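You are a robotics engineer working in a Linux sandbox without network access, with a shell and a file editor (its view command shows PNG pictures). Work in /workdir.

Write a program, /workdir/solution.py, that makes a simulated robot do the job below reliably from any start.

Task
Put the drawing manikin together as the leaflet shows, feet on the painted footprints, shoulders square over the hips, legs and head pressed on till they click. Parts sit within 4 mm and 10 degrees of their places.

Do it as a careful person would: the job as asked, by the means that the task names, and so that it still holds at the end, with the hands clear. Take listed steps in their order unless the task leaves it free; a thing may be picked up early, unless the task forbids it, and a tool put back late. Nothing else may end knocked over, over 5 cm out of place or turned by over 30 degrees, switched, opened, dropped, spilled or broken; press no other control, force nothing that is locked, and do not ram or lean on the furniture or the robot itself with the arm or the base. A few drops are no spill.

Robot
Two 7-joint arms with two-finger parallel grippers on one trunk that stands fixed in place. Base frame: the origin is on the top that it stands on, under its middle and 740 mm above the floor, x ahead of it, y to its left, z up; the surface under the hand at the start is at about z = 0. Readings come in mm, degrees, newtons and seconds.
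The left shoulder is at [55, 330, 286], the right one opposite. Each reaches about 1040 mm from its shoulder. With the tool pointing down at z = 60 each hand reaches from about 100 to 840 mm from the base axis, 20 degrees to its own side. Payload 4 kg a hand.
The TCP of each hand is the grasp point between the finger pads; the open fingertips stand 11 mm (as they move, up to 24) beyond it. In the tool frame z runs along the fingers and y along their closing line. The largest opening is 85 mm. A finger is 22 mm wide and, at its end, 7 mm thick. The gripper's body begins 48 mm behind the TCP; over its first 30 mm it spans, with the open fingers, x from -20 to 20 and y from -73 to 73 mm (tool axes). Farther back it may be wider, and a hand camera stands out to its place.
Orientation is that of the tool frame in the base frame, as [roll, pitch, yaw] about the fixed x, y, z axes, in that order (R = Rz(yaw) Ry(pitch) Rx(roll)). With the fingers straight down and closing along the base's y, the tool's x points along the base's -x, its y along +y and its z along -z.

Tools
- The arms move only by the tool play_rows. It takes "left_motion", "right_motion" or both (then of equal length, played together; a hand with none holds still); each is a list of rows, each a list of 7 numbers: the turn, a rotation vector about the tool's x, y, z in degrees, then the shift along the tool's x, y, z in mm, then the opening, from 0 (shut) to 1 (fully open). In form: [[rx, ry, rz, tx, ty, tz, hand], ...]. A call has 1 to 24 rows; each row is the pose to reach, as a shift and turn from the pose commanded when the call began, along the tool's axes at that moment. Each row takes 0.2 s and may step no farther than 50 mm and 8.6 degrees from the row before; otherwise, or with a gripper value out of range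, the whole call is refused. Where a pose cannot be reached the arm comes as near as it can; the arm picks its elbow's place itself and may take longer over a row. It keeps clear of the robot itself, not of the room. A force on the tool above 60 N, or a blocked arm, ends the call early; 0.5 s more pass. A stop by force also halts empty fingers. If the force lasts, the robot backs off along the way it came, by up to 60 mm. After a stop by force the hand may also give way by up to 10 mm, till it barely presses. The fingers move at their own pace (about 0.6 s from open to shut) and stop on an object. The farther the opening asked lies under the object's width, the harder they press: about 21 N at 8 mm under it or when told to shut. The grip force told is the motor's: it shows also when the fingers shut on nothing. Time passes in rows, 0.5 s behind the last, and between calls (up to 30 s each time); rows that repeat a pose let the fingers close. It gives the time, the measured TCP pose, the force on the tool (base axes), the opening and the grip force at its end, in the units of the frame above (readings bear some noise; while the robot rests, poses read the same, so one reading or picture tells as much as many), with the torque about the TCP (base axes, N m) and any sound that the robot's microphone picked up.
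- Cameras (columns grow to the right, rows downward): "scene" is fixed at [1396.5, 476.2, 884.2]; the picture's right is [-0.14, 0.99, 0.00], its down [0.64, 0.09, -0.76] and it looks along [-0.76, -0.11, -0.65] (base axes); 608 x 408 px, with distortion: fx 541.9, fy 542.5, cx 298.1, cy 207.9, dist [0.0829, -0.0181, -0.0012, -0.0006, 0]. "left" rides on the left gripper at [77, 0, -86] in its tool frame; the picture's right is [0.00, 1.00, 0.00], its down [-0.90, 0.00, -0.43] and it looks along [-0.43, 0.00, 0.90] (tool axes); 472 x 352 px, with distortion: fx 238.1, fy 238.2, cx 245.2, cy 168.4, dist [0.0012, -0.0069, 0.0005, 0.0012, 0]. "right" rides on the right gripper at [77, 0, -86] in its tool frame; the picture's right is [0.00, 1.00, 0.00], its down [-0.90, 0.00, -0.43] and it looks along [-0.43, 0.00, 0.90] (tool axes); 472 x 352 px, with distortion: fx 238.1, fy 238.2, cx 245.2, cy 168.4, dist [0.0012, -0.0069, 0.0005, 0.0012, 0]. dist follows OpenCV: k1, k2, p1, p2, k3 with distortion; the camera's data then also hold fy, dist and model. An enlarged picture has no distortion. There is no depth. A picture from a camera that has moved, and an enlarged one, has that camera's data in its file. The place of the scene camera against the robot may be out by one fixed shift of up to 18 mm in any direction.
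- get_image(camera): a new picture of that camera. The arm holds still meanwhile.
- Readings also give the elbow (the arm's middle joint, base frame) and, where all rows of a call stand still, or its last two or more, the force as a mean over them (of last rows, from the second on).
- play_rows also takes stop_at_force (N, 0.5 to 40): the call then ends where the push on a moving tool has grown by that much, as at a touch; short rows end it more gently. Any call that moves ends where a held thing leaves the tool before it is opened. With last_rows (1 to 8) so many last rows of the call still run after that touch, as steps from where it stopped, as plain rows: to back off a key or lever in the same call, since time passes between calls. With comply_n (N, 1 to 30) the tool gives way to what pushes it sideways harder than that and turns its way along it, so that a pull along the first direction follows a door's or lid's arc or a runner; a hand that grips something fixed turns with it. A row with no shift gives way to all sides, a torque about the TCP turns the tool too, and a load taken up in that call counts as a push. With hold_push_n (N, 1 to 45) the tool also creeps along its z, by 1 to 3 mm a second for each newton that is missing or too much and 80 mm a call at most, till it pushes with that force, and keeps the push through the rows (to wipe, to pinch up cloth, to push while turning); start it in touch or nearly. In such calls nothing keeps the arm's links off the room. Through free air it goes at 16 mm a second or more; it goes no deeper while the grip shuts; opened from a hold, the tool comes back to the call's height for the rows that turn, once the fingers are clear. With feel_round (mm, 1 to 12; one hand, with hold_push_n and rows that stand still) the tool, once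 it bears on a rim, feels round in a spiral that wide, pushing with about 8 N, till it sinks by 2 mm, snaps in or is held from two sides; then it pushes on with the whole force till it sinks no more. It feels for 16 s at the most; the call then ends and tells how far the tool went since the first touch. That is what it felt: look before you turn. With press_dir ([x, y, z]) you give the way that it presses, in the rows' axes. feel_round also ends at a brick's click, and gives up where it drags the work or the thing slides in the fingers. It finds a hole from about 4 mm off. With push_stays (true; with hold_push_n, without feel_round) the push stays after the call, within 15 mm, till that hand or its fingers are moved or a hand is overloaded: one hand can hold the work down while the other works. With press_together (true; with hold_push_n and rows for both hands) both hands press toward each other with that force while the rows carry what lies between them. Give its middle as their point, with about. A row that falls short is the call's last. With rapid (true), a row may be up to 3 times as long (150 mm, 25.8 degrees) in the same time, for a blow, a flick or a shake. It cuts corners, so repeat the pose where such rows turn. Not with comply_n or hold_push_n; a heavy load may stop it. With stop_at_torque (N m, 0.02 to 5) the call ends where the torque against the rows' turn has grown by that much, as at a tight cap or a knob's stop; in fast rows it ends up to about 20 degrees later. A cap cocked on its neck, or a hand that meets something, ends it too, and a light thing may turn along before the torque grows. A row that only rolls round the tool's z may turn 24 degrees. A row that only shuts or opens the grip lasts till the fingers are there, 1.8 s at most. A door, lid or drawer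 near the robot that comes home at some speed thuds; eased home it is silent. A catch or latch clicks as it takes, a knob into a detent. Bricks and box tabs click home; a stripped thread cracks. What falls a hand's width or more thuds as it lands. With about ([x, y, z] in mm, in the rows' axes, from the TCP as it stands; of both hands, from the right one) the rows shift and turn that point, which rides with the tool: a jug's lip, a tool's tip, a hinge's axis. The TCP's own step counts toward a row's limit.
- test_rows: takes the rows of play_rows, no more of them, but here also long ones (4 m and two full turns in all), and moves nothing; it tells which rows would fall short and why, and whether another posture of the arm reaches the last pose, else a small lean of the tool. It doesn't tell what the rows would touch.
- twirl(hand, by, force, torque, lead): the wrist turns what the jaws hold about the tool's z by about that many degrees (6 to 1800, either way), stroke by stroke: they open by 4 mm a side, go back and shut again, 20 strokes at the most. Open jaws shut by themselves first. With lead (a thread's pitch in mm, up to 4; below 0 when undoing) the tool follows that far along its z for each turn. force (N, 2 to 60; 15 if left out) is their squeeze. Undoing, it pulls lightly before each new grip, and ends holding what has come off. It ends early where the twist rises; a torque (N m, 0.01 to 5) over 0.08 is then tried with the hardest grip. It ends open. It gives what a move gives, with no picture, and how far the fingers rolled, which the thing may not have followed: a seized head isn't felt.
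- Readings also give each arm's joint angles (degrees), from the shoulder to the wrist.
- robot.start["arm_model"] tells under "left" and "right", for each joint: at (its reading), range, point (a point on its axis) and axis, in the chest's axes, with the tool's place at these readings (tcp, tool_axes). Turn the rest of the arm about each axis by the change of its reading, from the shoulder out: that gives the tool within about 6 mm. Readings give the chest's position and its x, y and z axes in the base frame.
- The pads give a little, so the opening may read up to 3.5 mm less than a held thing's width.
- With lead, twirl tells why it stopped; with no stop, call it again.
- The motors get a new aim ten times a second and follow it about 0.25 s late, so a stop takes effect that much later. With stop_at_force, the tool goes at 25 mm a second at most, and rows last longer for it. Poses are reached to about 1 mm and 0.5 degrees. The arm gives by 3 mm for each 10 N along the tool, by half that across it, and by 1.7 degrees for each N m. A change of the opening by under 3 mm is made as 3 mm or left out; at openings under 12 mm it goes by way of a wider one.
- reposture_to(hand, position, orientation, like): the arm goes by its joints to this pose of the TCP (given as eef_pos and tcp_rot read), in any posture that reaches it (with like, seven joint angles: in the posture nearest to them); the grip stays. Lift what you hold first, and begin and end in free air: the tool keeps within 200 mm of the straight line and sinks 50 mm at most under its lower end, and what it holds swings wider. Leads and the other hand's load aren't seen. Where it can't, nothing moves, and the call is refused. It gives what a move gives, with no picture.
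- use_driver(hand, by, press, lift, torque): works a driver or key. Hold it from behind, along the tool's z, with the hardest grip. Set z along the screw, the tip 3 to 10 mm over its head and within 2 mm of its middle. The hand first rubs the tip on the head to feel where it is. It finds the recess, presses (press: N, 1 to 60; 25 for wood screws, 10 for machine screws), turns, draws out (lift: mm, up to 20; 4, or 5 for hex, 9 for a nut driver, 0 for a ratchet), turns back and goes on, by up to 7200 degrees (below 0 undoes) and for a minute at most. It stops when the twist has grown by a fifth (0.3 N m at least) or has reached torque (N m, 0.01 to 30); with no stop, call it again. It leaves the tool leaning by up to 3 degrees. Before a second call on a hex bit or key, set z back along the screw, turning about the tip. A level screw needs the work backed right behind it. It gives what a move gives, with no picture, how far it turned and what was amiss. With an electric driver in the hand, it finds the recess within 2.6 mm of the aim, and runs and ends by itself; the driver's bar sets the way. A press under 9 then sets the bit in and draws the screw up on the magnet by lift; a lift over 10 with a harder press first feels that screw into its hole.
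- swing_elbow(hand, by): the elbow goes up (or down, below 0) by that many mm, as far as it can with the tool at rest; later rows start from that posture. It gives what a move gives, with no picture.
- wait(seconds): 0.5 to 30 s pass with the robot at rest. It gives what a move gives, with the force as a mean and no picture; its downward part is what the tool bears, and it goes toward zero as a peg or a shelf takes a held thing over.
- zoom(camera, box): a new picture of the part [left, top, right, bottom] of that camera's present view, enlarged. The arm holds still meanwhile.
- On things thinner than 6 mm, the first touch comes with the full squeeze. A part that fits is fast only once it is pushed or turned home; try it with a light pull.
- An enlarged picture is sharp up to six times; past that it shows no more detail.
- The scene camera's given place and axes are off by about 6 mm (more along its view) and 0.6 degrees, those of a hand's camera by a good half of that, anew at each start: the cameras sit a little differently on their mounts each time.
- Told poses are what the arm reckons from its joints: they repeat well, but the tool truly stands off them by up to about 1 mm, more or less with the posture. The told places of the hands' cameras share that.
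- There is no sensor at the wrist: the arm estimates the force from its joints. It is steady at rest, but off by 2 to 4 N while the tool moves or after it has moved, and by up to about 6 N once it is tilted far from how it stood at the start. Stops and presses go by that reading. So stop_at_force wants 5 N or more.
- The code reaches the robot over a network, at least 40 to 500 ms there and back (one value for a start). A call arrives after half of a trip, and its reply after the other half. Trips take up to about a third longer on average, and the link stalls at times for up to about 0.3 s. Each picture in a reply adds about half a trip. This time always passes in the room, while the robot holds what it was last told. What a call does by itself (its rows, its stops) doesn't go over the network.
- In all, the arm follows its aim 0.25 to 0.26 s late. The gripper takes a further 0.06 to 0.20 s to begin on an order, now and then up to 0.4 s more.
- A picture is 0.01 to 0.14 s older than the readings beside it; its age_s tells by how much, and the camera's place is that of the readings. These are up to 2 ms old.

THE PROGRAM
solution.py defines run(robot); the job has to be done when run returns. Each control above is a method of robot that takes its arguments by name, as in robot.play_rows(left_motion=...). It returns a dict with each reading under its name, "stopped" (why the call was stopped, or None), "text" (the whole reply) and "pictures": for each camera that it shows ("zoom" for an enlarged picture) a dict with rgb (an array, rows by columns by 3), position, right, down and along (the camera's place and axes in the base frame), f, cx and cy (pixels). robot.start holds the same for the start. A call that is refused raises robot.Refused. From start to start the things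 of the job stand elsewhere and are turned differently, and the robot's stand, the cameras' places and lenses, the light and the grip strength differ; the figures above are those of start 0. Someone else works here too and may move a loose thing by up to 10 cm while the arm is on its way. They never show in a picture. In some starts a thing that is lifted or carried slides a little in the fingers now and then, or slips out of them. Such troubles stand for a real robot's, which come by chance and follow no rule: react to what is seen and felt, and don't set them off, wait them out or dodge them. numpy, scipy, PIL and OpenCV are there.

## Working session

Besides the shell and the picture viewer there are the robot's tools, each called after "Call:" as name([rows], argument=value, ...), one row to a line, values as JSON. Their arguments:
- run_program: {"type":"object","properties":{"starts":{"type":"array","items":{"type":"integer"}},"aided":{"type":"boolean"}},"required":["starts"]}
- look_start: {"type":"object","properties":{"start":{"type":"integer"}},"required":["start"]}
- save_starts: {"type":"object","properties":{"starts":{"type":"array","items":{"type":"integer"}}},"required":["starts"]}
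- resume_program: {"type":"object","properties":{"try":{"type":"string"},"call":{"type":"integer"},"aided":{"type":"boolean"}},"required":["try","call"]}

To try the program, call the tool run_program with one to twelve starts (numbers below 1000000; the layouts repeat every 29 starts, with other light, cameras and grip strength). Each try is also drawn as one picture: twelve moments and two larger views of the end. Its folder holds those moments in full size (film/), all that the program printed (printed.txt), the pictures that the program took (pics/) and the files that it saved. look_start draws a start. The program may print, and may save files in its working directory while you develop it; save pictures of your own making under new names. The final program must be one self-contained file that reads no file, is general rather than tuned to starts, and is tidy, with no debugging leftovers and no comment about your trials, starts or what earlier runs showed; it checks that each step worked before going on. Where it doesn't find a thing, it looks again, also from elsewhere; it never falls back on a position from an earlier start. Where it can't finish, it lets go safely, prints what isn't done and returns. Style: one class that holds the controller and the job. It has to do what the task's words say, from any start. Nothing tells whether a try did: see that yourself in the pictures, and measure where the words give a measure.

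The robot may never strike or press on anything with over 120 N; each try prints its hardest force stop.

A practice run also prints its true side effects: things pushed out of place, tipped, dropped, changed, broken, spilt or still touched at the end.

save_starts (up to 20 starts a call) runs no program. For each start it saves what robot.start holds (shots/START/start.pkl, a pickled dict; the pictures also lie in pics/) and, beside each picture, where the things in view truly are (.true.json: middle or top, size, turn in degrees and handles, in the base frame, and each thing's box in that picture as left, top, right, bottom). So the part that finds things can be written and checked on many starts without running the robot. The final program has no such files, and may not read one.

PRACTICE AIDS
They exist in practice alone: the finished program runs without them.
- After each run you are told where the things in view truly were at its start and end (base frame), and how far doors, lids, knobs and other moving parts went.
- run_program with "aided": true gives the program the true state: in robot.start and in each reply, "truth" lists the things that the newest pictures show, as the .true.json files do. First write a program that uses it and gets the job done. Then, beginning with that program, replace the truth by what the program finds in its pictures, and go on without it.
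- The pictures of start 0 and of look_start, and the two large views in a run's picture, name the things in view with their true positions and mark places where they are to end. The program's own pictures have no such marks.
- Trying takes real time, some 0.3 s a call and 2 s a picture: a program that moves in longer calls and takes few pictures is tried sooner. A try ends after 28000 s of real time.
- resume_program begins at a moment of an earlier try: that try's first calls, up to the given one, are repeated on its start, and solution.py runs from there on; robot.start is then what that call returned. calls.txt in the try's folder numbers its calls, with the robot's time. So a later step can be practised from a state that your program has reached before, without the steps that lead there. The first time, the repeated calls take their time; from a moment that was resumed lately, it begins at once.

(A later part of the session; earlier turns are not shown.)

```bash
cd /workdir; cat src/30_motion.py
```

```text
# ---------------------------------------------------------------- the controller and the job

class ManikinBuilder:
    """Finds the parts, takes them one by one and seats them. A step that fails raises RuntimeError."""

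    def __init__(self, robot):
        self.robot = robot
        self.readings = dict(robot.start)
        chest = pose(robot.start["chest position"], np.array(robot.start["chest axes"]).T)
        self.arms = {hand: read_arm(robot.start["arm_model"][hand], chest, self.joints(hand)) for hand in HANDS}
        self.opening = {hand: MAX_OPENING for hand in HANDS}
        self.mount = {hand: CAMERA_MOUNT for hand in HANDS}
        self.mount_share = {hand: 0.35 for hand in HANDS}
        self.grey = {hand: np.zeros(2) for hand in HANDS}
        self.near = self.far = self.hand = None
        self.board = np.eye(4)
        self.figure = [SimpleNamespace(kind="plinth", place=PLINTH_ON_BOARD, seat=np.eye(4))]
        self.loose = [SimpleNamespace(kind="rack", place=RACK_ON_BOARD)]
        self.loose += [SimpleNamespace(kind="arm", place=slot, merit=2) for slot in RACK_SLOTS]
        self.held = self.unchecked = None
        self.overviews = []
        self.last_seen = []
        self.aim, self.failed_aims = np.eye(4), []
        self.clicks = self.reaches = 0
        self.random = np.random.default_rng(0)
        self.shunned = {hand: [] for hand in HANDS}
        self.cut_off = []
        self.wedged = False

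    # ------------------------------------------------------------ readings

    def call(self, name, **arguments):
        """Calls the robot, and keeps track of its readings and of the part that it holds."""
        reply = getattr(self.robot, name)(**arguments)
        self.readings.update(reply)
        self.clicks += any("heard" in line and "snap" in line for line in reply.get("text", "").splitlines())
        if self.held is not None:
            self.held.place = self.tool(self.held.hand) @ self.held.hold
        return reply

    def tool(self, hand):
        axes = Rotation.from_euler("xyz", self.readings[hand + "_tcp_rot"], degrees=True).as_matrix()
        return pose(self.readings[hand + "_eef_pos"], axes)

    def joints(self, hand):
        return np.array(self.readings[hand + "_joint angles"], float)

    def width(self, hand):
        return float(self.readings[hand + "_grip_width"])

    def check_grip(self):
        """Gives up the held part if the fingers have lost it."""
        if self.held is not None and self.width(self.held.hand) < 5:
            lost, self.held = self.held, None
            self.last_seen = [lost.place[:3, 3]]
            raise RuntimeError(f"the {lost.kind} has left the fingers")

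    # ------------------------------------------------------------ clearance

    def robot_blocks(self, hand):
        """The trunk and the other arm."""
        other = HANDS[1 - HANDS.index(hand)]
        points, _, tools = forward(self.arms[other], self.joints(other)[None])
        blocks = [rod((0, 0, -50), (0, 0, 80), 65), rod((0, 0, 0), (0, 0, 1000), 38)]
        chain = [points[0, 1] * (1, 1, 0), points[0, 1], points[0, 3], points[0, 5], apply(tools[0], (0, 0, -140))]
        blocks += [rod(a - 55 * unit(b - a), b + 55 * unit(b - a), 70) for a, b in zip(chain, chain[1:])]
        return blocks + [block(tools[0] @ shift(22, 0, -80), (92, 80, 105), 40)]

    def obstacles(self, hand, but=None):
        """All that a hand has to keep clear of."""
        blocks = self.robot_blocks(hand) + room_blocks(self.board)
        for thing in self.loose + self.figure:
            if thing.kind == "leaflet":
                blocks.append(block(thing.place @ LEAFLET_LEAN @ shift(0, 12, 150), (222, 20, 162)))
            elif thing is not but:
                blocks += body_blocks(SHAPES[thing.kind], thing.place)
        return blocks

    def moving_spheres(self, hand, opening=None):
        """Spheres that cover the hand, as it is and as it is to open, and what it holds."""
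        spheres = [hand_spheres(self.width(hand))]
        if opening is not None:
            spheres.append(hand_spheres(opening))
        if self.held is not None and self.held.hand == hand:
            spheres.append(body_spheres(SHAPES[self.held.kind], self.held.hold))
        return np.vstack(spheres)

    def room(self, hand, joints, blocks, spheres):
        """For each posture, its gap to each obstacle and, last, a measure of the room that the arm leaves itself."""
        arm = self.arms[hand]
        points, axes, tools = forward(arm, joints)
        on_hand, (on_links, radii) = carry(tools, spheres[:, :3]), link_spheres(points, axes)
        found = np.minimum(gaps(on_hand, spheres[:, 3], blocks), gaps(on_links, radii + LINK_MARGIN, blocks))
        own = [(segment_distance(on_hand, arm.shoulder, end) - spheres[:, 3]).min(1) - 55
               for end in (points[:, 3], points[:, 1] * (1, 1, 0))]
        own += [2 * np.abs(joints - posture).max(1) - 12 for posture in self.shunned[hand]]
        return np.column_stack([found, np.minimum(np.min(own + [5 * (limit_room(arm, joints) - 3)], 0), 60)])

    def path_room(self, hand, joints, path, blocks, spheres):
        """The room (steps, n, obstacles) along a path of rows from each posture, and the postures at its end."""
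        traced, reached = [joints], np.ones(len(joints), bool)
        for goal in path:
            joints, miss = approach(self.arms[hand], joints, goal, 2)
            traced.append(joints)
            reached &= miss < 2.5
        if len(joints) == 1:
            traced = [a + (b - a) * s for a, b in zip(traced, traced[1:]) for s in (0, 0.25, 0.5, 0.75)] + traced[-1:]
        room = self.room(hand, np.vstack(traced), blocks, spheres).reshape(len(traced), len(joints), len(blocks) + 1)
        room[:, ~reached] = -1e3
        return room, joints

    def path_test(self, hand, stops, blocks, spheres, then=None):
        """A function that tells, for postures at the first of some poses, whether rows lead through the rest."""
        path = [p for a, b in zip(stops, stops[1:]) for p in between(a, b, step=30)]

        def passable(joints, slack=0.0):
            room, ends = self.path_room(hand, joints, path, blocks, spheres)
            fit = (room[:, :, :-1].min((0, 2)) > -0.5 - slack) & (room[:, :, -1].min(0) > 5 - 2 * slack)
            return fit & then(ends, slack) if then and fit.any() else fit
        return passable

    @staticmethod
    def roomy(room, tight_start=True, tight_end=True):
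        """Whether paths keep a margin, which may dwindle only toward an end that is tight anyway."""
        wanted = np.full(room.shape, 8.0)
        if tight_start:
            wanted = np.minimum(wanted, np.maximum(np.maximum.accumulate(room) - 4, np.clip(room[0] - 1.5, -45, 1)))
        if tight_end:
            wanted = np.minimum(wanted, np.maximum(np.maximum.accumulate(room[::-1])[::-1] - 4, 1))
        return (room >= wanted).all((0, 2))

    # ------------------------------------------------------------ planning

    def lifted(self, hand, tool, height):
        """The tool pose raised to a height and drawn to where the arm reaches it."""
        result = tool.copy()
        result[2, 3] = max(tool[2, 3], height)
        way = result[:3, 3] - WRIST_TO_TCP * result[:3, 2] - self.arms[hand].shoulder
        out = np.linalg.norm(way[:2])
        farthest = np.sqrt(max(700.0 ** 2 - way[2] ** 2, 1.0))
        if height > tool[2, 3] and out > farthest:
            result[:2, 3] -= way[:2] * (1 - farthest / out)
        return result

    def safe_height(self, spheres, *tools):
        """The tool's height at which it passes over any loose part, wherever that may have been put."""
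        kinds = self.missing()[self.held is not None:]
        top = max([SHAPES[kind].points[:, 2].max() for kind in kinds] + [40])
        return top + 22 + max((spheres[:, 3] - spheres[:, :3] @ tool[2, :3]).max() for tool in tools)

    def crossings(self, hand, goal, spheres):
        """Pairs of poses over the tool and over a goal, from the lowest safe height up."""
        start = self.tool(hand)
        lowest = min(start[2, 3], goal[2, 3])
        if np.linalg.norm(goal[:2, 3] - start[:2, 3]) > 110:
            lowest = max(lowest, self.safe_height(spheres, start, goal))
        heights = [lowest] + [h for h in (130, 190, 250, 310, 370, 440) if h > lowest + 20]
        return [(self.lifted(hand, start, h), self.lifted(hand, goal, h)) for h in heights]

    def plan_rows(self, hand, goal, then, blocks, spheres):
        """A way to a pose by rows alone, or None."""
        start, now = self.tool(hand), self.joints(hand)[None]
        for long_way in (False, True):
            for a, b in self.crossings(hand, goal, spheres):
                path = between(start, a, step=35) + between(a, b, long_way) + between(b, goal, step=35)
                room, end = self.path_room(hand, now, path, blocks, spheres)
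                if self.roomy(room)[0] and then(end, 3)[0]:
                    return path, [], []
        return None

    def ramps(self, hand, goals, then, blocks, spheres):
        """The postures to which rows lead up from the tool, and those from which they lead down to any of some goals.

        Each comes with these rows and a drawback. The present posture and those at the goals need no rows."""
        start, now, arm = self.tool(hand), self.joints(hand), self.arms[hand]
        rises, sinks = [SimpleNamespace(joints=now, rows=[start], drawback=TIGHT)], []
        for a, _ in self.crossings(hand, goals[0], spheres):
            rows = between(start, a, step=35)
            room, top = self.path_room(hand, now[None], rows, blocks, spheres)
            if self.roomy(room)[0] and hand_gap(a[None], spheres + (0, 0, 0, SWING), blocks)[0] >= 4:
                rises.append(SimpleNamespace(joints=top[0], rows=rows, drawback=len(rows)))
        for rank, goal in enumerate(goals):
            for b, drawback in [(goal, TIGHT)] + [(b, 0) for _, b in self.crossings(hand, goal, spheres)]:
                options, rows = postures(arm, b), between(b, goal, step=35)
                if len(options) and hand_gap(b[None], spheres + (0, 0, 0, SWING), blocks)[0] >= 2:
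                    room, end = self.path_room(hand, options, rows, blocks, spheres)
                    fit = self.roomy(room, tight_start=False) & then(goal)(end)
                    drawbacks = drawback + 12 * rank + len(rows) + 2 * (60 - room[0].min(1)) + np.abs(options[:, 4])
                    sinks += [SimpleNamespace(joints=q, rows=rows, drawback=d) for q, d in zip(options[fit], drawbacks[fit])]
        return rises, sinks

    def can_sweep(self, hand, a, b, blocks, spheres):
        """Whether the joints can turn evenly from one posture to another, the tool near its straight line."""
        places = forward(self.arms[hand], np.linspace(a, b, 12))[2][:, :3, 3]
        straight = np.linspace(places[0], places[-1], len(places))
        if np.linalg.norm(places - straight, axis=1).max() > 150 or places[:, 2].min() < straight[:, 2].min() - 30:
            return False
        count = max(np.abs(b - a).max() / 3, np.linalg.norm(np.diff(places, axis=0), axis=1).max() * 0.7)
        return self.roomy(self.room(hand, np.linspace(a, b, int(count) + 3), blocks, spheres)[:, None])[0]

    def wriggle(self, hand, joints, blocks, spheres):
        """Small steps of the tool that lead from a posture to more room, each with the posture that it leaves."""
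        arm, height = self.arms[hand], self.safe_height(spheres, turn("x", 180))
        joints, tools = joints[None, None], forward(arm, joints[None])[2][None]
        floors, steps = np.minimum(self.room(hand, joints[0], blocks, spheres) - 1.5, 8), np.zeros((1, 6))
        for size in np.geomspace(2, 14, 30).clip(0, 10):
            i = self.random.integers(len(steps), size=90)
            steps = 1.3 * unit(steps[i]) + self.random.normal(0, 0.5, (90, 6))
            goals = tools[i, -1] @ motions(unit(steps) * size * (1.6, 1.6, 1.6, 0.35, 0.35, 0.7))
            reached, miss = approach(arm, joints[i, -1], goals, 2)
            room = self.room(hand, reached, blocks, spheres)
            lack = np.maximum(36 - room, 0) ** 2 / 20
            lack = lack.sum(1) + np.maximum(height - goals[:, 2, 3], 0) / 4 + tilt(goals) / 2
            best = [j for j in lack.argsort() if miss[j] < 1 and (room[j] >= floors[i[j]]).all()][:9]
            if not best:
                break
            joints, tools = (np.hstack([old[i], new[:, None]])[best] for old, new in ((joints, reached), (tools, goals)))
            floors, steps = np.maximum(floors[i], np.minimum(room - 4, 8))[best], steps[best]
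        return list(tools[0]), joints[0]

    def winding_ramps(self, hand, ramps, blocks, spheres):
        """Ramps that wind out of the tight postures among some others; their rows lead outward."""
        found, starts = [], []
        for ramp in ramps:
            if ramp.drawback >= TIGHT and len(starts) < 4 and all(np.abs(ramp.joints - q).max() > 30 for q in starts):
                starts.append(ramp.joints)
                rows, joints = self.wriggle(hand, ramp.joints, blocks, spheres)
                free = self.room(hand, joints, blocks, spheres + (0, 0, 0, SWING)).min(1) > 2
                found += [SimpleNamespace(joints=joints[i], rows=rows[:i + 1], drawback=ramp.drawback - TIGHT / 2 + 2 * i)
                          for i in np.flatnonzero(free)[::-4]]
        return found

    def roadmap(self, hand, rises, sinks, blocks, spheres, density):
        """Postures, those of the rises and sinks first, and pairs of them that are near each other, with costs.

        density: how many postures are tried for every 20 degrees of the first joint."""
        arm, ends = self.arms[hand], np.array([ramp.joints for ramp in rises + sinks])
        outermost = [max(ramps, key=lambda ramp: len(ramp.rows)).joints for ramps in (rises, sinks)]
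        wide = np.vstack([swung(np.array(outermost)), hanging_postures(arm, self.random)])
        wide = wide[rough_gap(arm, wide, blocks) > 0]
        wide = np.vstack([wide[wide[:, 0] // 20 == i][:density] for i in range(-9, 9)])
        wide = wide[self.room(hand, wide, blocks, spheres).min(1) >= 9]
        nodes = np.vstack([ends, wide])
        weighted = nodes * JOINT_SWEEPS
        nearest = len(ends) + KDTree(weighted[len(ends):]).query(weighted, 30)[1]
        pairs = np.column_stack([np.arange(nearest.size) // 30, nearest.ravel()])
        pairs = np.unique(np.vstack([pairs, pairs[:, ::-1]]), axis=0)
        pairs = pairs[(pairs[:, 1] >= len(rises)) & ((pairs[:, 0] < len(rises)) | (pairs[:, 0] >= len(ends)))]
        clear = np.minimum(rough_gap(arm, nodes, blocks)[pairs].min(1) - 1, 0)
        pairs = pairs[rough_gap(arm, nodes[pairs].mean(1), blocks) > clear]
        low = forward(arm, nodes)[2][:, 2, 3] < self.safe_height(spheres, turn("x", 180))
        costs = 15 + np.linalg.norm(weighted[pairs[:, 0]] - weighted[pairs[:, 1]], axis=1) + 60 * low[pairs[:, 1]]
        return nodes, pairs, costs

    def find_detour(self, hand, rises, sinks, blocks, spheres, density):
        """A way from one of some rises through the roadmap to one of some sinks, or None."""
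        nodes, pairs, costs = self.roadmap(hand, rises, sinks, blocks, spheres, density)
        origin, sound = len(nodes), set()
        pairs = np.vstack([pairs, [(origin, i) for i in range(len(rises))]])
        costs = np.r_[costs, [rise.drawback for rise in rises]]
        for _ in range(1000):
            graph = csr_matrix((costs, pairs.T), shape=(origin + 1,) * 2)
            total, before = dijkstra(graph, indices=origin, return_predecessors=True)
            total = total[len(rises):][:len(sinks)] + [sink.drawback for sink in sinks]
            if total.min() > 1e6:
                break
            route = [len(rises) + total.argmin()]
            while route[0] >= len(rises):
                route.insert(0, before[route[0]])
            for i, j in set(zip(route, route[1:])) - sound:
                if self.can_sweep(hand, nodes[i], nodes[j], blocks, spheres):
                    sound.add((i, j))
                else:
                    costs[(pairs[:, 0] == i) & (pairs[:, 1] == j)] = 2e6
            if sound.issuperset(zip(route, route[1:])):
                return rises[route[0]].rows, self.straighten(hand, nodes[route], blocks, spheres), sinks[total.argmin()].rows
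        return None

    def straighten(self, hand, route, blocks, spheres):
        """A route of postures without needless stops or wrist turns; its start is left out."""
        even = route.copy()
        even[:, 6] = np.linspace(route[0, 6], route[-1, 6], len(route))
        if all(self.can_sweep(hand, a, b, blocks, spheres) for a, b in zip(even, even[1:])):
            route = even
        kept = [0]
        while kept[-1] < len(route) - 1:
            kept.append(next(j for j in range(len(route) - 1, kept[-1], -1) if j == kept[-1] + 1
                             or self.can_sweep(hand, route[kept[-1]], route[j], blocks, spheres)))
        return list(route[kept[1:]])

    def plan_travel(self, hand, goals, then, spheres):
        """A way to one of some poses, as rows, postures and rows again, that leaves the arm fit for what follows.

        then(goal)(joints) tells for postures at a goal whether the next moves can be made from them."""
        blocks, feasible = self.obstacles(hand), []
        for goal in goals:
            ends = postures(self.arms[hand], goal) if len(feasible) < 7 else []
            if len(ends) and (then(goal)(ends) & (self.room(hand, ends, blocks, spheres).min(1) > 1)).any():
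                feasible.append(goal)
                way = self.plan_rows(hand, goal, then(goal), blocks, spheres)
                if way is not None:
                    return way
        rises, sinks = self.ramps(hand, feasible[:4], then, blocks, spheres) if feasible else ([], [])
        if not sinks:
            return None
        wide = spheres + (0, 0, 0, SWING)
        pairs = [(rise.drawback + sink.drawback + np.abs(rise.joints - sink.joints).max(), rise, sink)
                 for rise in rises for sink in sinks]
        for _, rise, sink in sorted(pairs, key=lambda pair: pair[0])[:30]:
            if self.can_sweep(hand, rise.joints, sink.joints, blocks, wide):
                return rise.rows, [sink.joints], sink.rows
        sinks.sort(key=lambda sink: sink.drawback)
        for density in (220, 700):
            rises += self.winding_ramps(hand, rises, blocks, spheres)
            sinks += [changed(ramp, rows=ramp.rows[::-1]) for ramp in self.winding_ramps(hand, sinks, blocks, spheres)]
            way = self.find_detour(hand, rises, sinks, blocks, wide, density)
            if way is not None:
                return way
        self.cut_off += [sink.joints[:3:2] for sink in sinks]
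        return None

    # ------------------------------------------------------------ motion

    def play(self, hand, path, opening=None, **options):
        """Plays tool poses as rows, with the fingers going to an opening in mm. Returns the last reply."""
        if opening is not None:
            self.opening[hand] = opening
        grip = float(np.clip(self.opening[hand] / MAX_OPENING, 0, 1))
        start = self.tool(hand)
        size = int(np.ceil(len(path) / np.ceil(len(path) / 24)))
        for first in range(0, len(path), size):
            steps = [inverse(start) @ goal for goal in path[first:first + size]]
            rows = [[*Rotation.from_matrix(s[:3, :3]).as_rotvec(degrees=True).tolist(), *s[:3, 3].tolist(), grip]
                    for s in steps]
            reply = self.call("play_rows", **{hand + "_motion": rows}, **options)
            self.check_grip()
            start = start @ steps[-1]
            if reply["stopped"] or apart(self.tool(hand), start)[0] > 15:
                break
        return reply

    def line(self, hand, goal, step=45.0, opening=None, **options):
        return self.play(hand, between(self.tool(hand), goal, step=step), opening, **options)

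    def set_grip(self, hand, opening):
        return self.play(hand, [self.tool(hand)], opening)

    def follow(self, hand, path, opening=None):
        """Plays a path, if it moves at all, and lets the arm settle. Tells whether the tool is at its end."""
        start = self.tool(hand)
        path = [p for p, q in zip(path, [start] + path) if max(apart(p, q)) > 0.3]
        if not path and opening in (None, self.opening[hand]):
            return True
        path = path or [start]
        if self.play(hand, path + path[-1:], opening)["stopped"]:
            self.shunned[hand].append(self.joints(hand))
            reached = np.argmin([sum(apart(self.tool(hand), p)) for p in path])
            self.wedged = bool(self.line(hand, ([start] * 2 + path)[reached], step=10)["stopped"])
            return False
        distance, angle = apart(self.tool(hand), path[-1])
        return distance < 4 and angle < 2

    def turn_joints(self, hand, joints):
        """Sends the arm to a posture. Tells whether it was stopped on the way."""
        goal = forward(self.arms[hand], joints[None])[2][0]
        try:
            reply = self.call("reposture_to", hand=hand, position=goal[:3, 3].tolist(), orientation=angles(goal),
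                              like=joints.tolist())
        except self.robot.Refused:
            return False
        self.check_grip()
        return bool(reply["stopped"])

    def reposture(self, hand, joints):
        """Changes the arm's posture, in stages so short that it picks no way of its own. Tells whether it got there."""
        stages = int(np.abs(joints - self.joints(hand)).max() / 50) + 1
        for stage in np.linspace(self.joints(hand), joints, stages + 1)[1:]:
            start = self.joints(hand)
            if self.turn_joints(hand, stage):
                self.shunned[hand].append(self.joints(hand))
                self.wedged = self.turn_joints(hand, start)
                return False
            if np.abs(self.joints(hand) - stage).max() > 9:
                self.shunned[hand].append(stage)
                return False
        return True

    def visit(self, hand, goals, then=None, opening=None):
        """Takes the tool round everything known to one of some poses, the first ones by preference.

        Tells whether it got there; then(goal) gives the test that the posture there has to pass.
        The fingers go to an opening: before the move if it is narrower, else after it."""
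        then = then or (lambda goal: lambda joints, slack=0: np.ones(len(joints), bool))
        narrow = None
        if opening is not None:
            narrow, room = min(opening, self.opening[hand]), hand_gap(np.array(goals), hand_spheres(opening), self.obstacles(hand))
            goals = [goal for goal, gap in zip(goals, room) if gap > 1]
        for _ in range(4):
            way = None if self.wedged else self.plan_travel(hand, goals, then, self.moving_spheres(hand, narrow))
            if way is None:
                return False
            first, route, last = way
            goal = (first + last)[-1]
            if (self.follow(hand, first, narrow) and all(self.reposture(hand, joints) for joints in route)
                    and self.follow(hand, last) and max(apart(self.tool(hand), goal)) < 4
                    and then(goal)(self.joints(hand)[None], 5)[0]):
                return self.follow(hand, [], opening)
        return False

    def visit_nearest(self, hand, goals, then=None, opening=None):
        """As visit, with the poses that are nearest and least slanted first."""
        goals = sorted(goals, key=lambda goal: np.dot(apart(self.tool(hand), goal), (1, 3)) + 3 * tilt(goal))
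        return self.visit(hand, goals, then, opening)

    def work_with(self, hand):
        """Makes a hand the working one, after the other has moved out of its way."""
        if hand != self.hand:
            out, side = 580 if self.hand == self.near else 400, self.arms[self.hand].shoulder[1]
            rests = [shift(out, side + y, 330) @ turn("z", yaw) @ turn("x", 180)
                     for y in (0, -50, 50) for yaw in (90, 180, 270)]
            self.visit_nearest(self.hand, rests)
            self.hand, self.cut_off = hand, []

    def stand_off(self, hand, near, points, then, opening=None):
        """Goes beside and above a pose, for a first look at some points that lie there."""
        blocks, spheres = self.obstacles(hand), self.moving_spheres(hand, opening)
        height = max(self.safe_height(spheres, near), near[2, 3] + 15)
        side = np.copysign(45, (self.arms[hand].shoulder - near[:3, 3]) @ near[:3, 1])
        bases = [near @ shift(z=(height - near[2, 3]) / near[2, 2])] if 10 < tilt(near) < 63 else []
        goals = [self.lifted(hand, base @ shift(x, y), height)
                 for x in (0, -45) for base in bases + [near] for y in (side, -side, 0)] + [near]
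        goals = [goal for goal in goals if in_sight(self.preview(hand, goal), points).mean() > 0.35] or goals
        if not self.visit(hand, goals, lambda goal: self.path_test(hand, [goal, near], blocks, spheres, then), opening):
            raise RuntimeError("the arm finds no way there")
```

```bash
cd /workdir; cat src/40_look.py src/17_parts.py; cat dev/exp.py
```

```text
    # ------------------------------------------------------------ looking

    def look(self, hand, points=None, margin=0.0):
        """A view from a hand's camera, enlarged to some points with so many mm round them."""
        whole = self.robot.start["pictures"][hand]
        size = np.array(whole["rgb"].shape[1::-1], float)
        low, high = np.zeros(2), size
        if points is not None:
            local = apply(inverse(self.tool(hand) @ self.mount[hand]), np.reshape(points, (-1, 3)))
            scale = whole["f"] / np.maximum(local[:, 2:], 30)
            pixels = local[:, :2] * scale + (whole["cx"], whole["cy"])
            low = np.clip((pixels - margin * scale).min(0), 0, size - 30)
            high = np.clip((pixels + margin * scale).max(0), low + 30, size)
        picture = self.call("zoom", camera=hand, box=[*low.tolist(), *high.tolist()])["pictures"]["zoom"]
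        view = read_view(picture, self.tool(hand) @ self.mount[hand])
        view.hiders = [(shape(self.width(h)), self.tool(h), 1.5) for h in HANDS for shape in (finger_pads, finger_links)]
        view.load = [] if self.held is None else [(SHAPES[self.held.kind], self.held.place, 1.5)]
        return view

    def preview(self, hand, tool):
        """A view that tells what a hand's camera would see from a tool pose, past the fingers and what they hold."""
        view = read_view(self.robot.start["pictures"][hand], tool @ self.mount[hand])
        if self.held is not None:
            view.hiders = [(shape(self.width(hand)), tool, 1.5) for shape in (finger_pads, finger_links)]
            view.hiders.append((SHAPES[self.held.kind], tool @ self.held.hold, 1.5))
        return view

    def look_at(self, hand, things, margin):
        return self.look(hand, joined(things).points, margin)

    def amid(self, views, things, grow=1.5):
        """The views, with all else that is known to be there, grown by so much, hiding these things."""
        others = [(SHAPES[t.kind], t.place, 6.0 if t.kind == "leaflet" else grow) for t in self.loose + self.figure
                  if t.kind != "stud" and not any(t is s for s in things)]
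        carried = any(t is self.held for t in things)
        return [changed(view, hiders=view.hiders + others + ([] if carried else view.load)) for view in views]

    def measure(self, views, things, pivot, doubt, reach=4.0, enough=0.8, grow=1.5):
        """The motion that brings things from where they are thought to be to where the views show them.

        Also tells the share of their outline that agrees with the views then."""
        return best_fit(self.amid(views, things, grow), joined(things), pivot, doubt, reach, enough)

    def calibrate(self, hand):
        """Finds where the hand's camera sits, from the finger pads that it sees."""
        width, tool = self.width(hand), self.tool(hand)
        views = [self.look(hand, apply(tool, (0, side * (width / 2 + 5), fingertip(width) - 15)), 30) for side in (-1, 1)]
        views = [changed(view, camera=CAMERA_MOUNT, hiders=[(finger_links(width), np.eye(4), 1.0)]) for view in views]
        pads = finger_pads(width)
        for start in [shift(x, y) for x in (-4, 0, 4) for y in (-4, 0, 4)]:
            place = fit(views, pads, CAMERA_MOUNT, (4, 4, 4, 0.01, 0.01, 0.01), 5, start)
            share = np.mean([agreement([view], pads, place) for view in views])
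            if share > self.mount_share[hand]:
                self.mount[hand], self.mount_share[hand] = inverse(place) @ CAMERA_MOUNT, share

    def face(self, hand, target, distance):
        """Brings a hand's camera to where it sees a point from above. Tells whether it got there."""
        aim = apply(CAMERA_MOUNT, (0, -0.1 * distance, distance))
        goals = [pose(target) @ turn("z", yaw) @ turn("y", 180 + lean) @ pose(-aim)
                 for yaw in range(0, 360, 30) for lean in (0, -18, 18)]
        return self.visit_nearest(hand, goals, opening=MAX_OPENING)

    # ------------------------------------------------------------ finding the parts

    def ground(self, points):
        """The height of table, board or plinth under some points."""
        on_board = (np.abs(apply(inverse(self.board), points)[..., :2]) < (380, 150)).all(-1)
        on_plinth = np.linalg.norm((points - self.figure[0].place[:3, 3])[..., :2], axis=-1) < 60
        return np.where(on_plinth, 30.0, 10.0 * on_board)

    def wood_in(self, hand, view):
        """The maps of the wood in a view that no known thing accounts for."""
        fixtures = [(SHAPES[t.kind], t.place, 3.0) for t in self.figure + self.loose if t.kind in ("plinth", "rack")]
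        view = self.amid([changed(view, hiders=view.hiders + fixtures)], [])[0]
        return wood_maps(view, self.board, self.grey[hand])

    def refine(self, view, small, maps, guess, enough=0.0):
        """A part fitted to a view from a guess, with the merit of that fit; most parts are to be found upright."""
        body, place = SHAPES[guess.kind], guess.place
        standing = abs(place[2, 2]) > 0.999
        if standing:
            place = shift(z=self.ground(place[:3, 3]) - apply(place, body.points)[:, 2].min()) @ place
        thing, pivot = SimpleNamespace(kind=guess.kind, place=place), pose(apply(place, body.centre))
        doubt = (2.3, 2.3, 0.8, *[0.2 if standing else 5] * 2, 5)
        moved, thing.share = self.measure([view], [thing], pivot, doubt, enough=enough)
        thing.place = moved @ place
        _, covered, size = slide(small, maps, body, thing.place, 0)
        seen = ((silhouette(small, body, thing.place) % 3 > 0) & maps.any(2)).sum()
        thing.upright = thing.kind == "stud" or is_upright(thing.kind, thing.place)
        thing.merit = min(covered / max(maps.sum(2).clip(0).sum(), 1), 1) + thing.share + 0.1 * thing.upright
        thing.sound = thing.share > 0.75 or (thing.share > 0.4 and covered > 0.5 * seen and seen > 0.3 * size)
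        return thing

    def likely_poses(self, kind, spot):
        """The ways in which a part may rest at a spot, each with its centre over the origin."""
        poses, body = list(rest_poses(kind)), SHAPES[kind]
        local = apply(inverse(self.board), spot)[:2]
        beyond = np.abs(local) - (380, 150)
        if abs(beyond.max()) < 30 and kind not in ("leg", "arm"):
            outward = self.board[:3, :2] @ (np.sign(local) * (beyond == beyond.max()))
            for angle in (18, 34):
                lean = pose(axes=Rotation.from_rotvec(angle * np.cross(UP, outward), degrees=True).as_matrix())
                leaning = [lean @ rest for rest in rest_poses(kind) if is_upright(kind, rest)]
                poses += [shift(*-apply(p, body.centre)[:2], -apply(p, body.points)[:, 2].min()) @ p for p in leaning]
        return poses

    def guesses(self, small, maps, patch):
        """The kinds and poses of the missing parts whose outlines cover a patch of wood best."""
        found, reach = [], int(np.sqrt(patch.mask.sum())) + 8
        for kind in [kind for kind in PARTS if kind in self.sought()]:
            for rest in self.likely_poses(kind, patch.middle):
                height = apply(rest, SHAPES[kind].centre)[2]
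                floor = self.ground(on_level(small, patch.pixel, height + 10))
                place = pose(on_level(small, patch.pixel, height + floor) - height * UP) @ rest
                place, covered, _ = slide(small, maps, SHAPES[kind], place, reach)
                found.append((covered * (1.1 if is_upright(kind, place) else 1), kind, place))
        found.sort(key=lambda entry: -entry[0])
        best = []
        for covered, kind, place in found[:150]:
            if len(best) < 9 and covered > 0.6 * found[0][0] and all(
                    kind != other or difference(kind, place, pose_) > (17 if kind != "leg" else 32) for other, pose_ in best):
                best.append((kind, place))
        for kind, place in best:
            body = SHAPES[kind]
            for step in (5, 2):
                pivot = pose(apply(place, body.centre))
                turns = [pivot @ turn("z", yaw) @ inverse(pivot) @ place for yaw in (0, -step, step)]
                place = max((slide(small, maps, body, each, 6) for each in turns), key=lambda slid: slid[1])[0]
            yield SimpleNamespace(kind=kind, place=self.let_down(small, body, place))
            if np.ptp(self.ground(apply(place, body.points))) > 0 and kind in ("leg", "arm"):
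                yield SimpleNamespace(kind=kind, place=settled(body, place, self.ground))

    def let_down(self, view, body, place):
        """A body's pose, moved along the line of sight till it touches the ground."""
        for _ in range(3):
            points, centre = apply(place, body.points), apply(place, body.centre)
            height = centre[2] - 0.9 * (points[:, 2] - self.ground(points)).min()
            place = pose(on_level(view, project(view, centre)[0], height) - centre) @ place
        return place

    def identify(self, hand, view, spot, presumed=None):
        """What a view shows at a spot, where some known part may be presumed.

        Tells the part, or None, and whether there is any wood at all."""
        small = shrunk(view, min(1.2 * project(view, spot)[1] / view.f, 1.0))
        maps, pixel = self.wood_in(hand, small), project(small, spot)[0]
        patch = min(wood_patches(small, maps), default=None,
                    key=lambda patch: cdist([pixel[::-1]], np.argwhere(patch.mask)).min())
        guesses = [presumed] if presumed else []
        if patch is not None:
            maps = np.where(cv2.dilate(patch.mask.astype(np.uint8), disc(3))[..., None], maps, np.minimum(maps, 0))
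            if patch.area < 90:
                guesses.append(SimpleNamespace(kind="stud", place=pose(on_level(small, patch.pixel, 15) - 5 * UP)))
        found = [self.refine(view, small, maps, guess, 0.7) for guess in guesses]
        if patch is not None and patch.area > 60 and not any(t.upright and t.merit > 1.62 for t in found):
            found += [self.refine(view, small, maps, guess) for guess in self.guesses(small, maps, patch)]
            found.sort(key=lambda thing: -thing.merit)
            found += [self.refine(view, small, maps, thing, 0.75) for thing in found[:2]]
        return max((thing for thing in found if thing.sound), key=lambda thing: thing.merit, default=None), patch is not None

    def missing(self):
        """The kinds of the parts that the figure still lacks, in their order."""
        left = list(ORDER)
        for thing in self.figure[1:]:
            left.remove(thing.kind)
        return left

    def sought(self):
        """The kinds of the parts that may be lying about."""
        return self.missing() + ([self.unchecked.kind] if self.unchecked else [])

    def forget(self, thing):
        self.loose = [t for t in self.loose if t is not thing]

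    def recheck(self, hand, thing, strict):
        """Looks whether a known part is still where it was. Unless strict, a poor view doesn't overrule a good one."""
        self.forget(thing)
        points = apply(thing.place, SHAPES[thing.kind].points)
        found, wood = self.identify(hand, self.look(hand, points, 22), points.mean(0), thing)
        if wood and not strict and (found is None or found.merit < min(thing.merit, SURE)):
            found = thing
        elif found is not None and found.kind == thing.kind:
            place = min((found.place @ same for same in symmetries(thing.kind)), key=lambda p: turning(p, thing.place))
            thing.place, thing.merit, found = place, found.merit, thing
        self.loose += [found] if found else []

    def check_rack(self, hand, whole):
        """Looks for arms in those slots of the rack in which none is known."""
        for slot in RACK_SLOTS:
            arm = SimpleNamespace(kind="arm", place=self.board @ slot)
            vacant = all(apart(t.place, arm.place)[0] > 15 for t in self.loose)
            if vacant and in_sight(whole, joined([arm]).points).all():
                moved, share = self.measure([self.look_at(hand, [arm], 15)], [arm], arm.place, (2.3, 2.3, 1, 2, 2, 3))
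                if share > 0.4:
                    self.loose.append(changed(arm, place=moved @ arm.place, merit=2))

    def take_grey(self, hand, whole):
        """Notes the tint that the grey board has in a hand's camera."""
        bare = board_top(whole, self.board) & uncovered(self.amid([whole], [])[0]) & (whole.image.max(2) < 245)
        if bare.sum() > 6000:
            self.grey[hand] = np.median(tints(whole.image[bare]), 0)

    def scan(self, hand, target=None):
        """Brings what is known of the parts in a hand's sight up to date, or of those round one part only."""
        whole = self.look(hand)
        if target is None and len(self.overviews) < 7:
            self.overviews.append(whole)
            self.find_leaflet()
        self.take_grey(hand, whole)
        if target is None and not self.has_found(["arm"]):
            self.check_rack(hand, whole)

        def wanted(point):
            return target is None or np.linalg.norm((point - target.place[:3, 3])[:2]) < 150

        for thing in [t for t in self.loose if t.kind in PARTS and not is_hanging(t) and wanted(t.place[:3, 3])]:
            if thing is target or in_sight(self.amid([whole], [thing])[0], joined([thing]).points).mean() > 0.9:
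                self.recheck(hand, thing, thing is target)
        tried = []
        for _ in range(20):
            patches = [patch for patch in wood_patches(whole, self.wood_in(hand, whole))
                       if wanted(patch.middle) and patch.area > (0 if target else 60)
                       and not any((mask & patch.mask).sum() > 0.7 * (mask | patch.mask).sum() for mask in tried)]
            if not patches:
                break
            tried.append(patches[0].mask)
            found, _ = self.identify(hand, self.look(hand, patches[0].corners, 25), patches[0].middle)
            self.loose += [found] if found else []

    # ------------------------------------------------------------ the workplace

    def fixtures(self):
        """The things that go with the board."""
        return self.figure + [t for t in self.loose if t.kind == "rack" or is_hanging(t)]

    def place_board(self, board):
        for thing in self.fixtures():
            thing.place = board @ inverse(self.board) @ thing.place
        self.board = board

    def locate_board(self, hand):
        """Sets the board's place right from a hand's camera. Tells whether the board shows there."""
        whole = self.look(hand)
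        board, share = best_stand([whole], board_pairs(8), self.board, (50, 50, 7), (5, 5, 1))
        if share < 0.2:
            return False
        self.place_board(board)
        views = [whole] + [self.look_at(hand, [t], 20) for t in self.fixtures()
                           if t.kind not in PARTS and in_sight(whole, joined([t]).points).mean() > 0.5]
        things = [SimpleNamespace(kind="board", place=board)] + self.fixtures()
        moved, _ = self.measure(views, things, board, (3, 3, 0.5, 0.05, 0.05, 1), 8, 0.0)
        self.place_board(level(moved @ board))
        return True

    def look_at_scene(self):
        height, width = self.robot.start["pictures"]["scene"]["rgb"].shape[:2]
        picture = self.call("zoom", camera="scene", box=[0, 0, width, height])["pictures"]["zoom"]
        axes = np.column_stack([picture[name] for name in ("right", "down", "along")])
        return read_view(picture, squared(pose(picture["position"], axes)))

    def find_workplace(self):
        """Finds the board, roughly from where the cameras are and then closely with the hand that is farther off."""
        scene, views = self.look_at_scene(), [self.look(hand) for hand in HANDS]
        rough, _ = best_stand([shrunk(view, 0.5) for view in [scene] + views], board_pairs(20), shift(440),
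                              (440, 800, 180), (20, 20, 4))
        rough, _ = best_stand([scene], board_pairs(8), rough, (40, 40, 6), (5, 5, 1))
        self.place_board(rough)
        self.near, self.far = sorted(HANDS, key=lambda hand: np.linalg.norm(self.arms[hand].shoulder - rough[:3, 3]))
        self.hand, end = self.far, np.sign(apply(inverse(rough), self.arms[self.far].shoulder)[0])
        for x in (170, 260, 80):
            if self.face(self.far, apply(rough, (end * x, 0, 10)), 400):
                self.calibrate(self.far)
                if self.locate_board(self.far):
                    scene.camera = self.board @ inverse(rough) @ scene.camera
                    self.overviews = [scene] + views
                    return
        raise RuntimeError("the work board is not to be seen")

    def find_leaflet(self):
        """Finds the leaflet behind the board in all the wide views taken so far."""
        place, _ = best_stand(self.overviews, leaflet_pairs(10), self.board @ shift(y=230), (300, 70, 21), (10, 10, 3))
        place, _ = best_stand(self.overviews, leaflet_pairs(5), place, (12, 12, 3), (3, 3, 1))
        self.loose = [t for t in self.loose if t.kind != "leaflet"] + [SimpleNamespace(kind="leaflet", place=place)]


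# ---------------------------------------------------------------- parts

def part(seats, rests_on, entry, sites, spins=1, flips=False, clicks=False, drops=(0,)):
    """How a part joins the figure.

    seats: its poses on the plinth; rests_on: the parts that show where that is; entry: how far it slides on;
    sites: where to grip it, as x, z and the widths across y and x; spins and flips: how it may be turned;
    drops: how far above its seat it may be left to slide down its peg."""
    return SimpleNamespace(seats=seats, rests_on=rests_on, entry=entry, sites=sites, spins=spins, flips=flips,
                           clicks=clicks, drops=drops)


PARTS = {
    "leg": part([shift(x, 0, 20) for x in (-14, 14)], ["plinth"], 12, [(0, 110, 22.7, 22.7), (0, 48, 17.5, 17.5)],
                clicks=True),
    "hips": part([shift(z=148.3)], ["leg"], 10.7, [(0, 10, 32, 53.6), (0, 19, 30.5, 52)], spins=2),
    "ball": part([shift(z=178.4)], ["hips"], 32, [(0, 10, 27.5, 27.5)], spins=12, flips=True, drops=(0, 6)),
    "chest": part([shift(z=198.4)], ["hips", "ball"], 12, [(0, 40, 33.8, 56.6)], spins=2),
    "arm": part([turn("z", a) @ shift(19.1, 0, 249.4) for a in (0, 180)], ["chest"], 10,
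                [(20.5, -4, 18.8, 18.8), (20.5, -26, 16, 16), (20.5, -62, 13, 13)]),
    "neck": part([shift(z=249.4)], ["chest"], 22.3, [(0, 6, 15, 15)], spins=12, flips=True, drops=(0, 4, 8)),
    "head": part([shift(z=261.4)], ["chest", "neck"], 10.3, [(0, 19, 27, 27)], spins=12, clicks=True),
}
ORDER = [kind for kind in PARTS for _ in PARTS[kind].seats]
RACK_SLOTS = [RACK_ON_BOARD @ turn("z", a) @ shift(19.1, 0, 125.3) @ turn("y", 3) for a in (0, 180)]
STATIONS = np.array([(0, -20, 10), (230, -20, 10), (-230, -20, 10), (120, -150, 10), (-120, -150, 10), (120, 90, 10),
                     (-120, 90, 10), (400, -120, 10), (-400, -120, 10), (380, 120, 10), (-380, 120, 10)], float)


@cache
def symmetries(kind):
    """The poses in which a part fills the same room as it does unmoved."""
    spins = [turn("z", 360 * i / PARTS[kind].spins) for i in range(PARTS[kind].spins)]
    flip = shift(z=SHAPES[kind].points[:, 2].max()) @ turn("x", 180)
    return spins + [spin @ flip for spin in spins if PARTS[kind].flips]


def tilt(poses):
    """How far tools are from pointing straight down."""
    return np.degrees(np.arccos(np.clip(-poses[..., 2, 2], -1, 1)))


def is_upright(kind, place):
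    """Whether a part stands as it does in the figure."""
    return place[2, 2] > 0.98 or (PARTS[kind].flips and place[2, 2] < -0.98)


def is_hanging(thing):
    """Whether a loose thing is an arm on the rack."""
    return thing.kind == "arm" and thing.place[2, 3] > 100


def grips_of(thing):
    """Ways to grip a part as it rests: tool poses in its frame, each with its width, site and drawback."""
    up, found = thing.place[2, :3], []
    level = np.degrees(np.arctan2(up[1], up[0])) if np.hypot(*up[:2]) > 0.2 else 0.0
    for rank, (x, z, across_y, across_x) in enumerate(PARTS[thing.kind].sites):
        for spin in np.arange(0, 360, 15) + level if across_y == across_x else (0, 90, 180, 270):
            width = across_x if spin % 180 == 90 else across_y
            for lean in range(-165, 181, 15):
                site = shift(x, 0, z) @ turn("z", spin) @ turn("y", lean) @ turn("x", 180)
                if tilt(thing.place @ site) < 62 and abs(up @ site[:3, 1]) < 0.45:
                    found += [SimpleNamespace(tool=site @ shift(off, 0, depth - fingertip(width)), width=width, site=site,
                                              drawback=25 * rank + (width - across_y) + 120 / depth + 8 * abs(off))
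                              for depth in (2.5, 4.5, 6, 8, 11, 15) for off in (0, -4, 4, -7, 7)]
    return found


def room_blocks(board):
    """The table, the board, and the wall with its shelf, brackets and peg rail."""
    boxes = [((-2000, -2000, -500), (2000, 2000, 0)), ((-380, -150, 0), (380, 150, 10)),
             ((-2000, 531, 0), (2000, 1500, 2000)), ((-2000, 290, 737), (2000, 1500, 2000)),
             ((-520, 516, 410), (120, 1500, 495))]
    boxes += [((x - 60, 390, 590), (x + 60, 1500, 800)) for x in (-620, 620)]
    pegs = [rod(*apply(board, [(x, 530, 450), (x, 450, 464)]), 11) for x in (-400, -200, 0)]
    return [block(board @ pose(np.add(low, high) / 2), np.subtract(high, low) / 2) for low, high in boxes] + pegs
"""truth-aided development subclass with logging"""
import pickle,time,glob,sys,traceback
for f in sorted(glob.glob('/workdir/src/*.py')): 
    pass
SRC=''.join(open(f).read() for f in sorted(glob.glob('/workdir/src/*.py')))
open('/tmp/built_%d.py'%__import__('os').getpid(),'w').write(SRC)
exec(compile(SRC,'/tmp/built_%d.py'%__import__('os').getpid(),'exec'))
np.set_printoptions(precision=1,suppress=True,linewidth=170)
def down(p,yaw,tilt=0): return pose(p)@turn('z',yaw)@turn('y',tilt)@turn('x',180)
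def kind_of(t): return t['name'].split()[-1]
def true_pose(t):
    k=kind_of(t);P=pose([*t['centre'][:2],t['foot_top_z'][0]])@turn('z',t['yaw'])
    if k=='leg': P=P@shift(0,9.9,0)
    if k=='arm': P=pose([*t['centre'][:2],135.3])@turn('z',t['yaw'])@shift(-11.4,0,0)@turn('y',3)
    if k=='leaflet': P=P@shift(0,-96.5,0)
    return P
class Logged(ManikinBuilder):
    quiet=False
    def __init__(s,robot):
        super().__init__(robot);s.log=[];s.t0=time.time()
    def call(s,name,**k):
        r=super().call(name,**k)
        if name=='zoom': s.pic=dict(r['pictures']['zoom']);s.pic['truth']=r.get('truth');return r
        h=k.get('hand') or ('left' if 'left_motion' in k else 'right')
        if 'clock' in r and not s.quiet:
            opt={a:b for a,b in k.items() if not a.endswith('motion') and a not in('hand','position','orientation','like','press_dir')}
            print(f"{r['clock']:6.1f}",name[:4],h[0],len(k.get(h+'_motion',[])),opt or '',s.tool(h)[:3,3],'q',np.round(s.joints(h)).astype(int),'F',np.array(r[h+'_contact_force']),'w',s.width(h),r.get(h+'_gripper_force'),[l for l in r['text'].split('\n') if not l.startswith(('left_','right_','chest','clock')) and 'joints allow' not in l] or '')
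        return r
    def look(s,hand,*a,**k):
        v=super().look(hand,*a,**k);p=s.pic
        p.update(tag=sys._getframe(1).f_code.co_name,hand=hand,tool={h:s.tool(h) for h in HANDS},joints={h:s.joints(h) for h in HANDS},width={h:s.width(h) for h in HANDS},mount=s.mount[hand],grey=s.grey.get(hand),board=s.board,
                 things=[(t.kind,t.place.copy(),w) for w,l in(('loose',s.loose),('figure',s.figure),('held',[s.held] if s.held else [])) for t in l],clock=s.readings['clock'])
        s.log.append(p);return v
    def measure(s,views,things,pivot,doubt,*a,**k):
        m,share=super().measure(views,things,pivot,doubt,*a,**k);d=inverse(pivot)@m@pivot
        if not s.quiet and sys._getframe(1).f_code.co_name!='refine': print('       fit',sys._getframe(1).f_code.co_name,len(s.log)-1,[t.kind for t in things],d[:3,3],Rotation.from_matrix(d[:3,:3]).as_rotvec(degrees=True),round(share,2))
        return m,share
    def identify(s,hand,view,spot,known=None):
        t0=time.time();t,wood=super().identify(hand,view,spot,known);presumed=[known] if known else [];s.log[-1].update(spot=spot,presumed=[(p.kind,p.place.copy()) for p in presumed],missing=s.sought(),found=t and (t.kind,t.place.copy(),t.merit))
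        print('       identify',len(s.log)-1,apply(inverse(s.board),spot).round(),[p.kind for p in presumed],'->',t and (t.kind,apply(inverse(s.board)@t.place,SHAPES[t.kind].centre),t.place[2,:3].round(2).tolist(),round(float(t.merit),2)),round(time.time()-t0,1));return t,wood
    def choose_grip(s,thing,goals):
        t0=time.time();g=super().choose_grip(thing,goals)
        print('===== grip',thing.kind,len(goals),g and ('cost',round(g.cost),'width',g.width,'at',g.tool[:3,3],'z',g.tool[:3,2],'y',g.tool[:3,1],'tilt',round(float(tilt(thing.place@g.tool)))),round(time.time()-t0,1));return g
    def report(s):
        print('BOARD',s.board[:2,3],round(heading(s.board),1),'mounts',[((s.mount[h]-CAMERA_MOUNT)[:3,3],round(float(s.mount_share[h]),2)) for h in HANDS])
        for t in s.loose:
            P=SHAPES[t.kind].points;print('LOOSE',t.kind,apply(t.place,(P.min(0)+P.max(0))/2),'yaw',round(heading(t.place)),'tilt',round(float(np.degrees(np.arccos(np.clip(t.place[2,2],-1,1))))))
    def save(s): pickle.dump(s.log,open('log.pkl','wb'))
class X(Logged):
    def from_truth(s):
        T=s.robot.start['truth'];b=[t for t in T if kind_of(t)=='board'][0];s.board=pose([*b['centre'][:2],0])@turn('z',b['yaw'])
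        s.loose=[SimpleNamespace(kind=kind_of(t),place=true_pose(t)) for t in T if kind_of(t) not in('board','plinth')]
        s.loose.append(SimpleNamespace(kind='rack',place=s.board@shift(250,80,10)))
        s.figure=[SimpleNamespace(kind='plinth',place=s.board@shift(0,30,10))]
        s.near,s.far=HANDS if s.board[1,3]>0 else HANDS[::-1]
```

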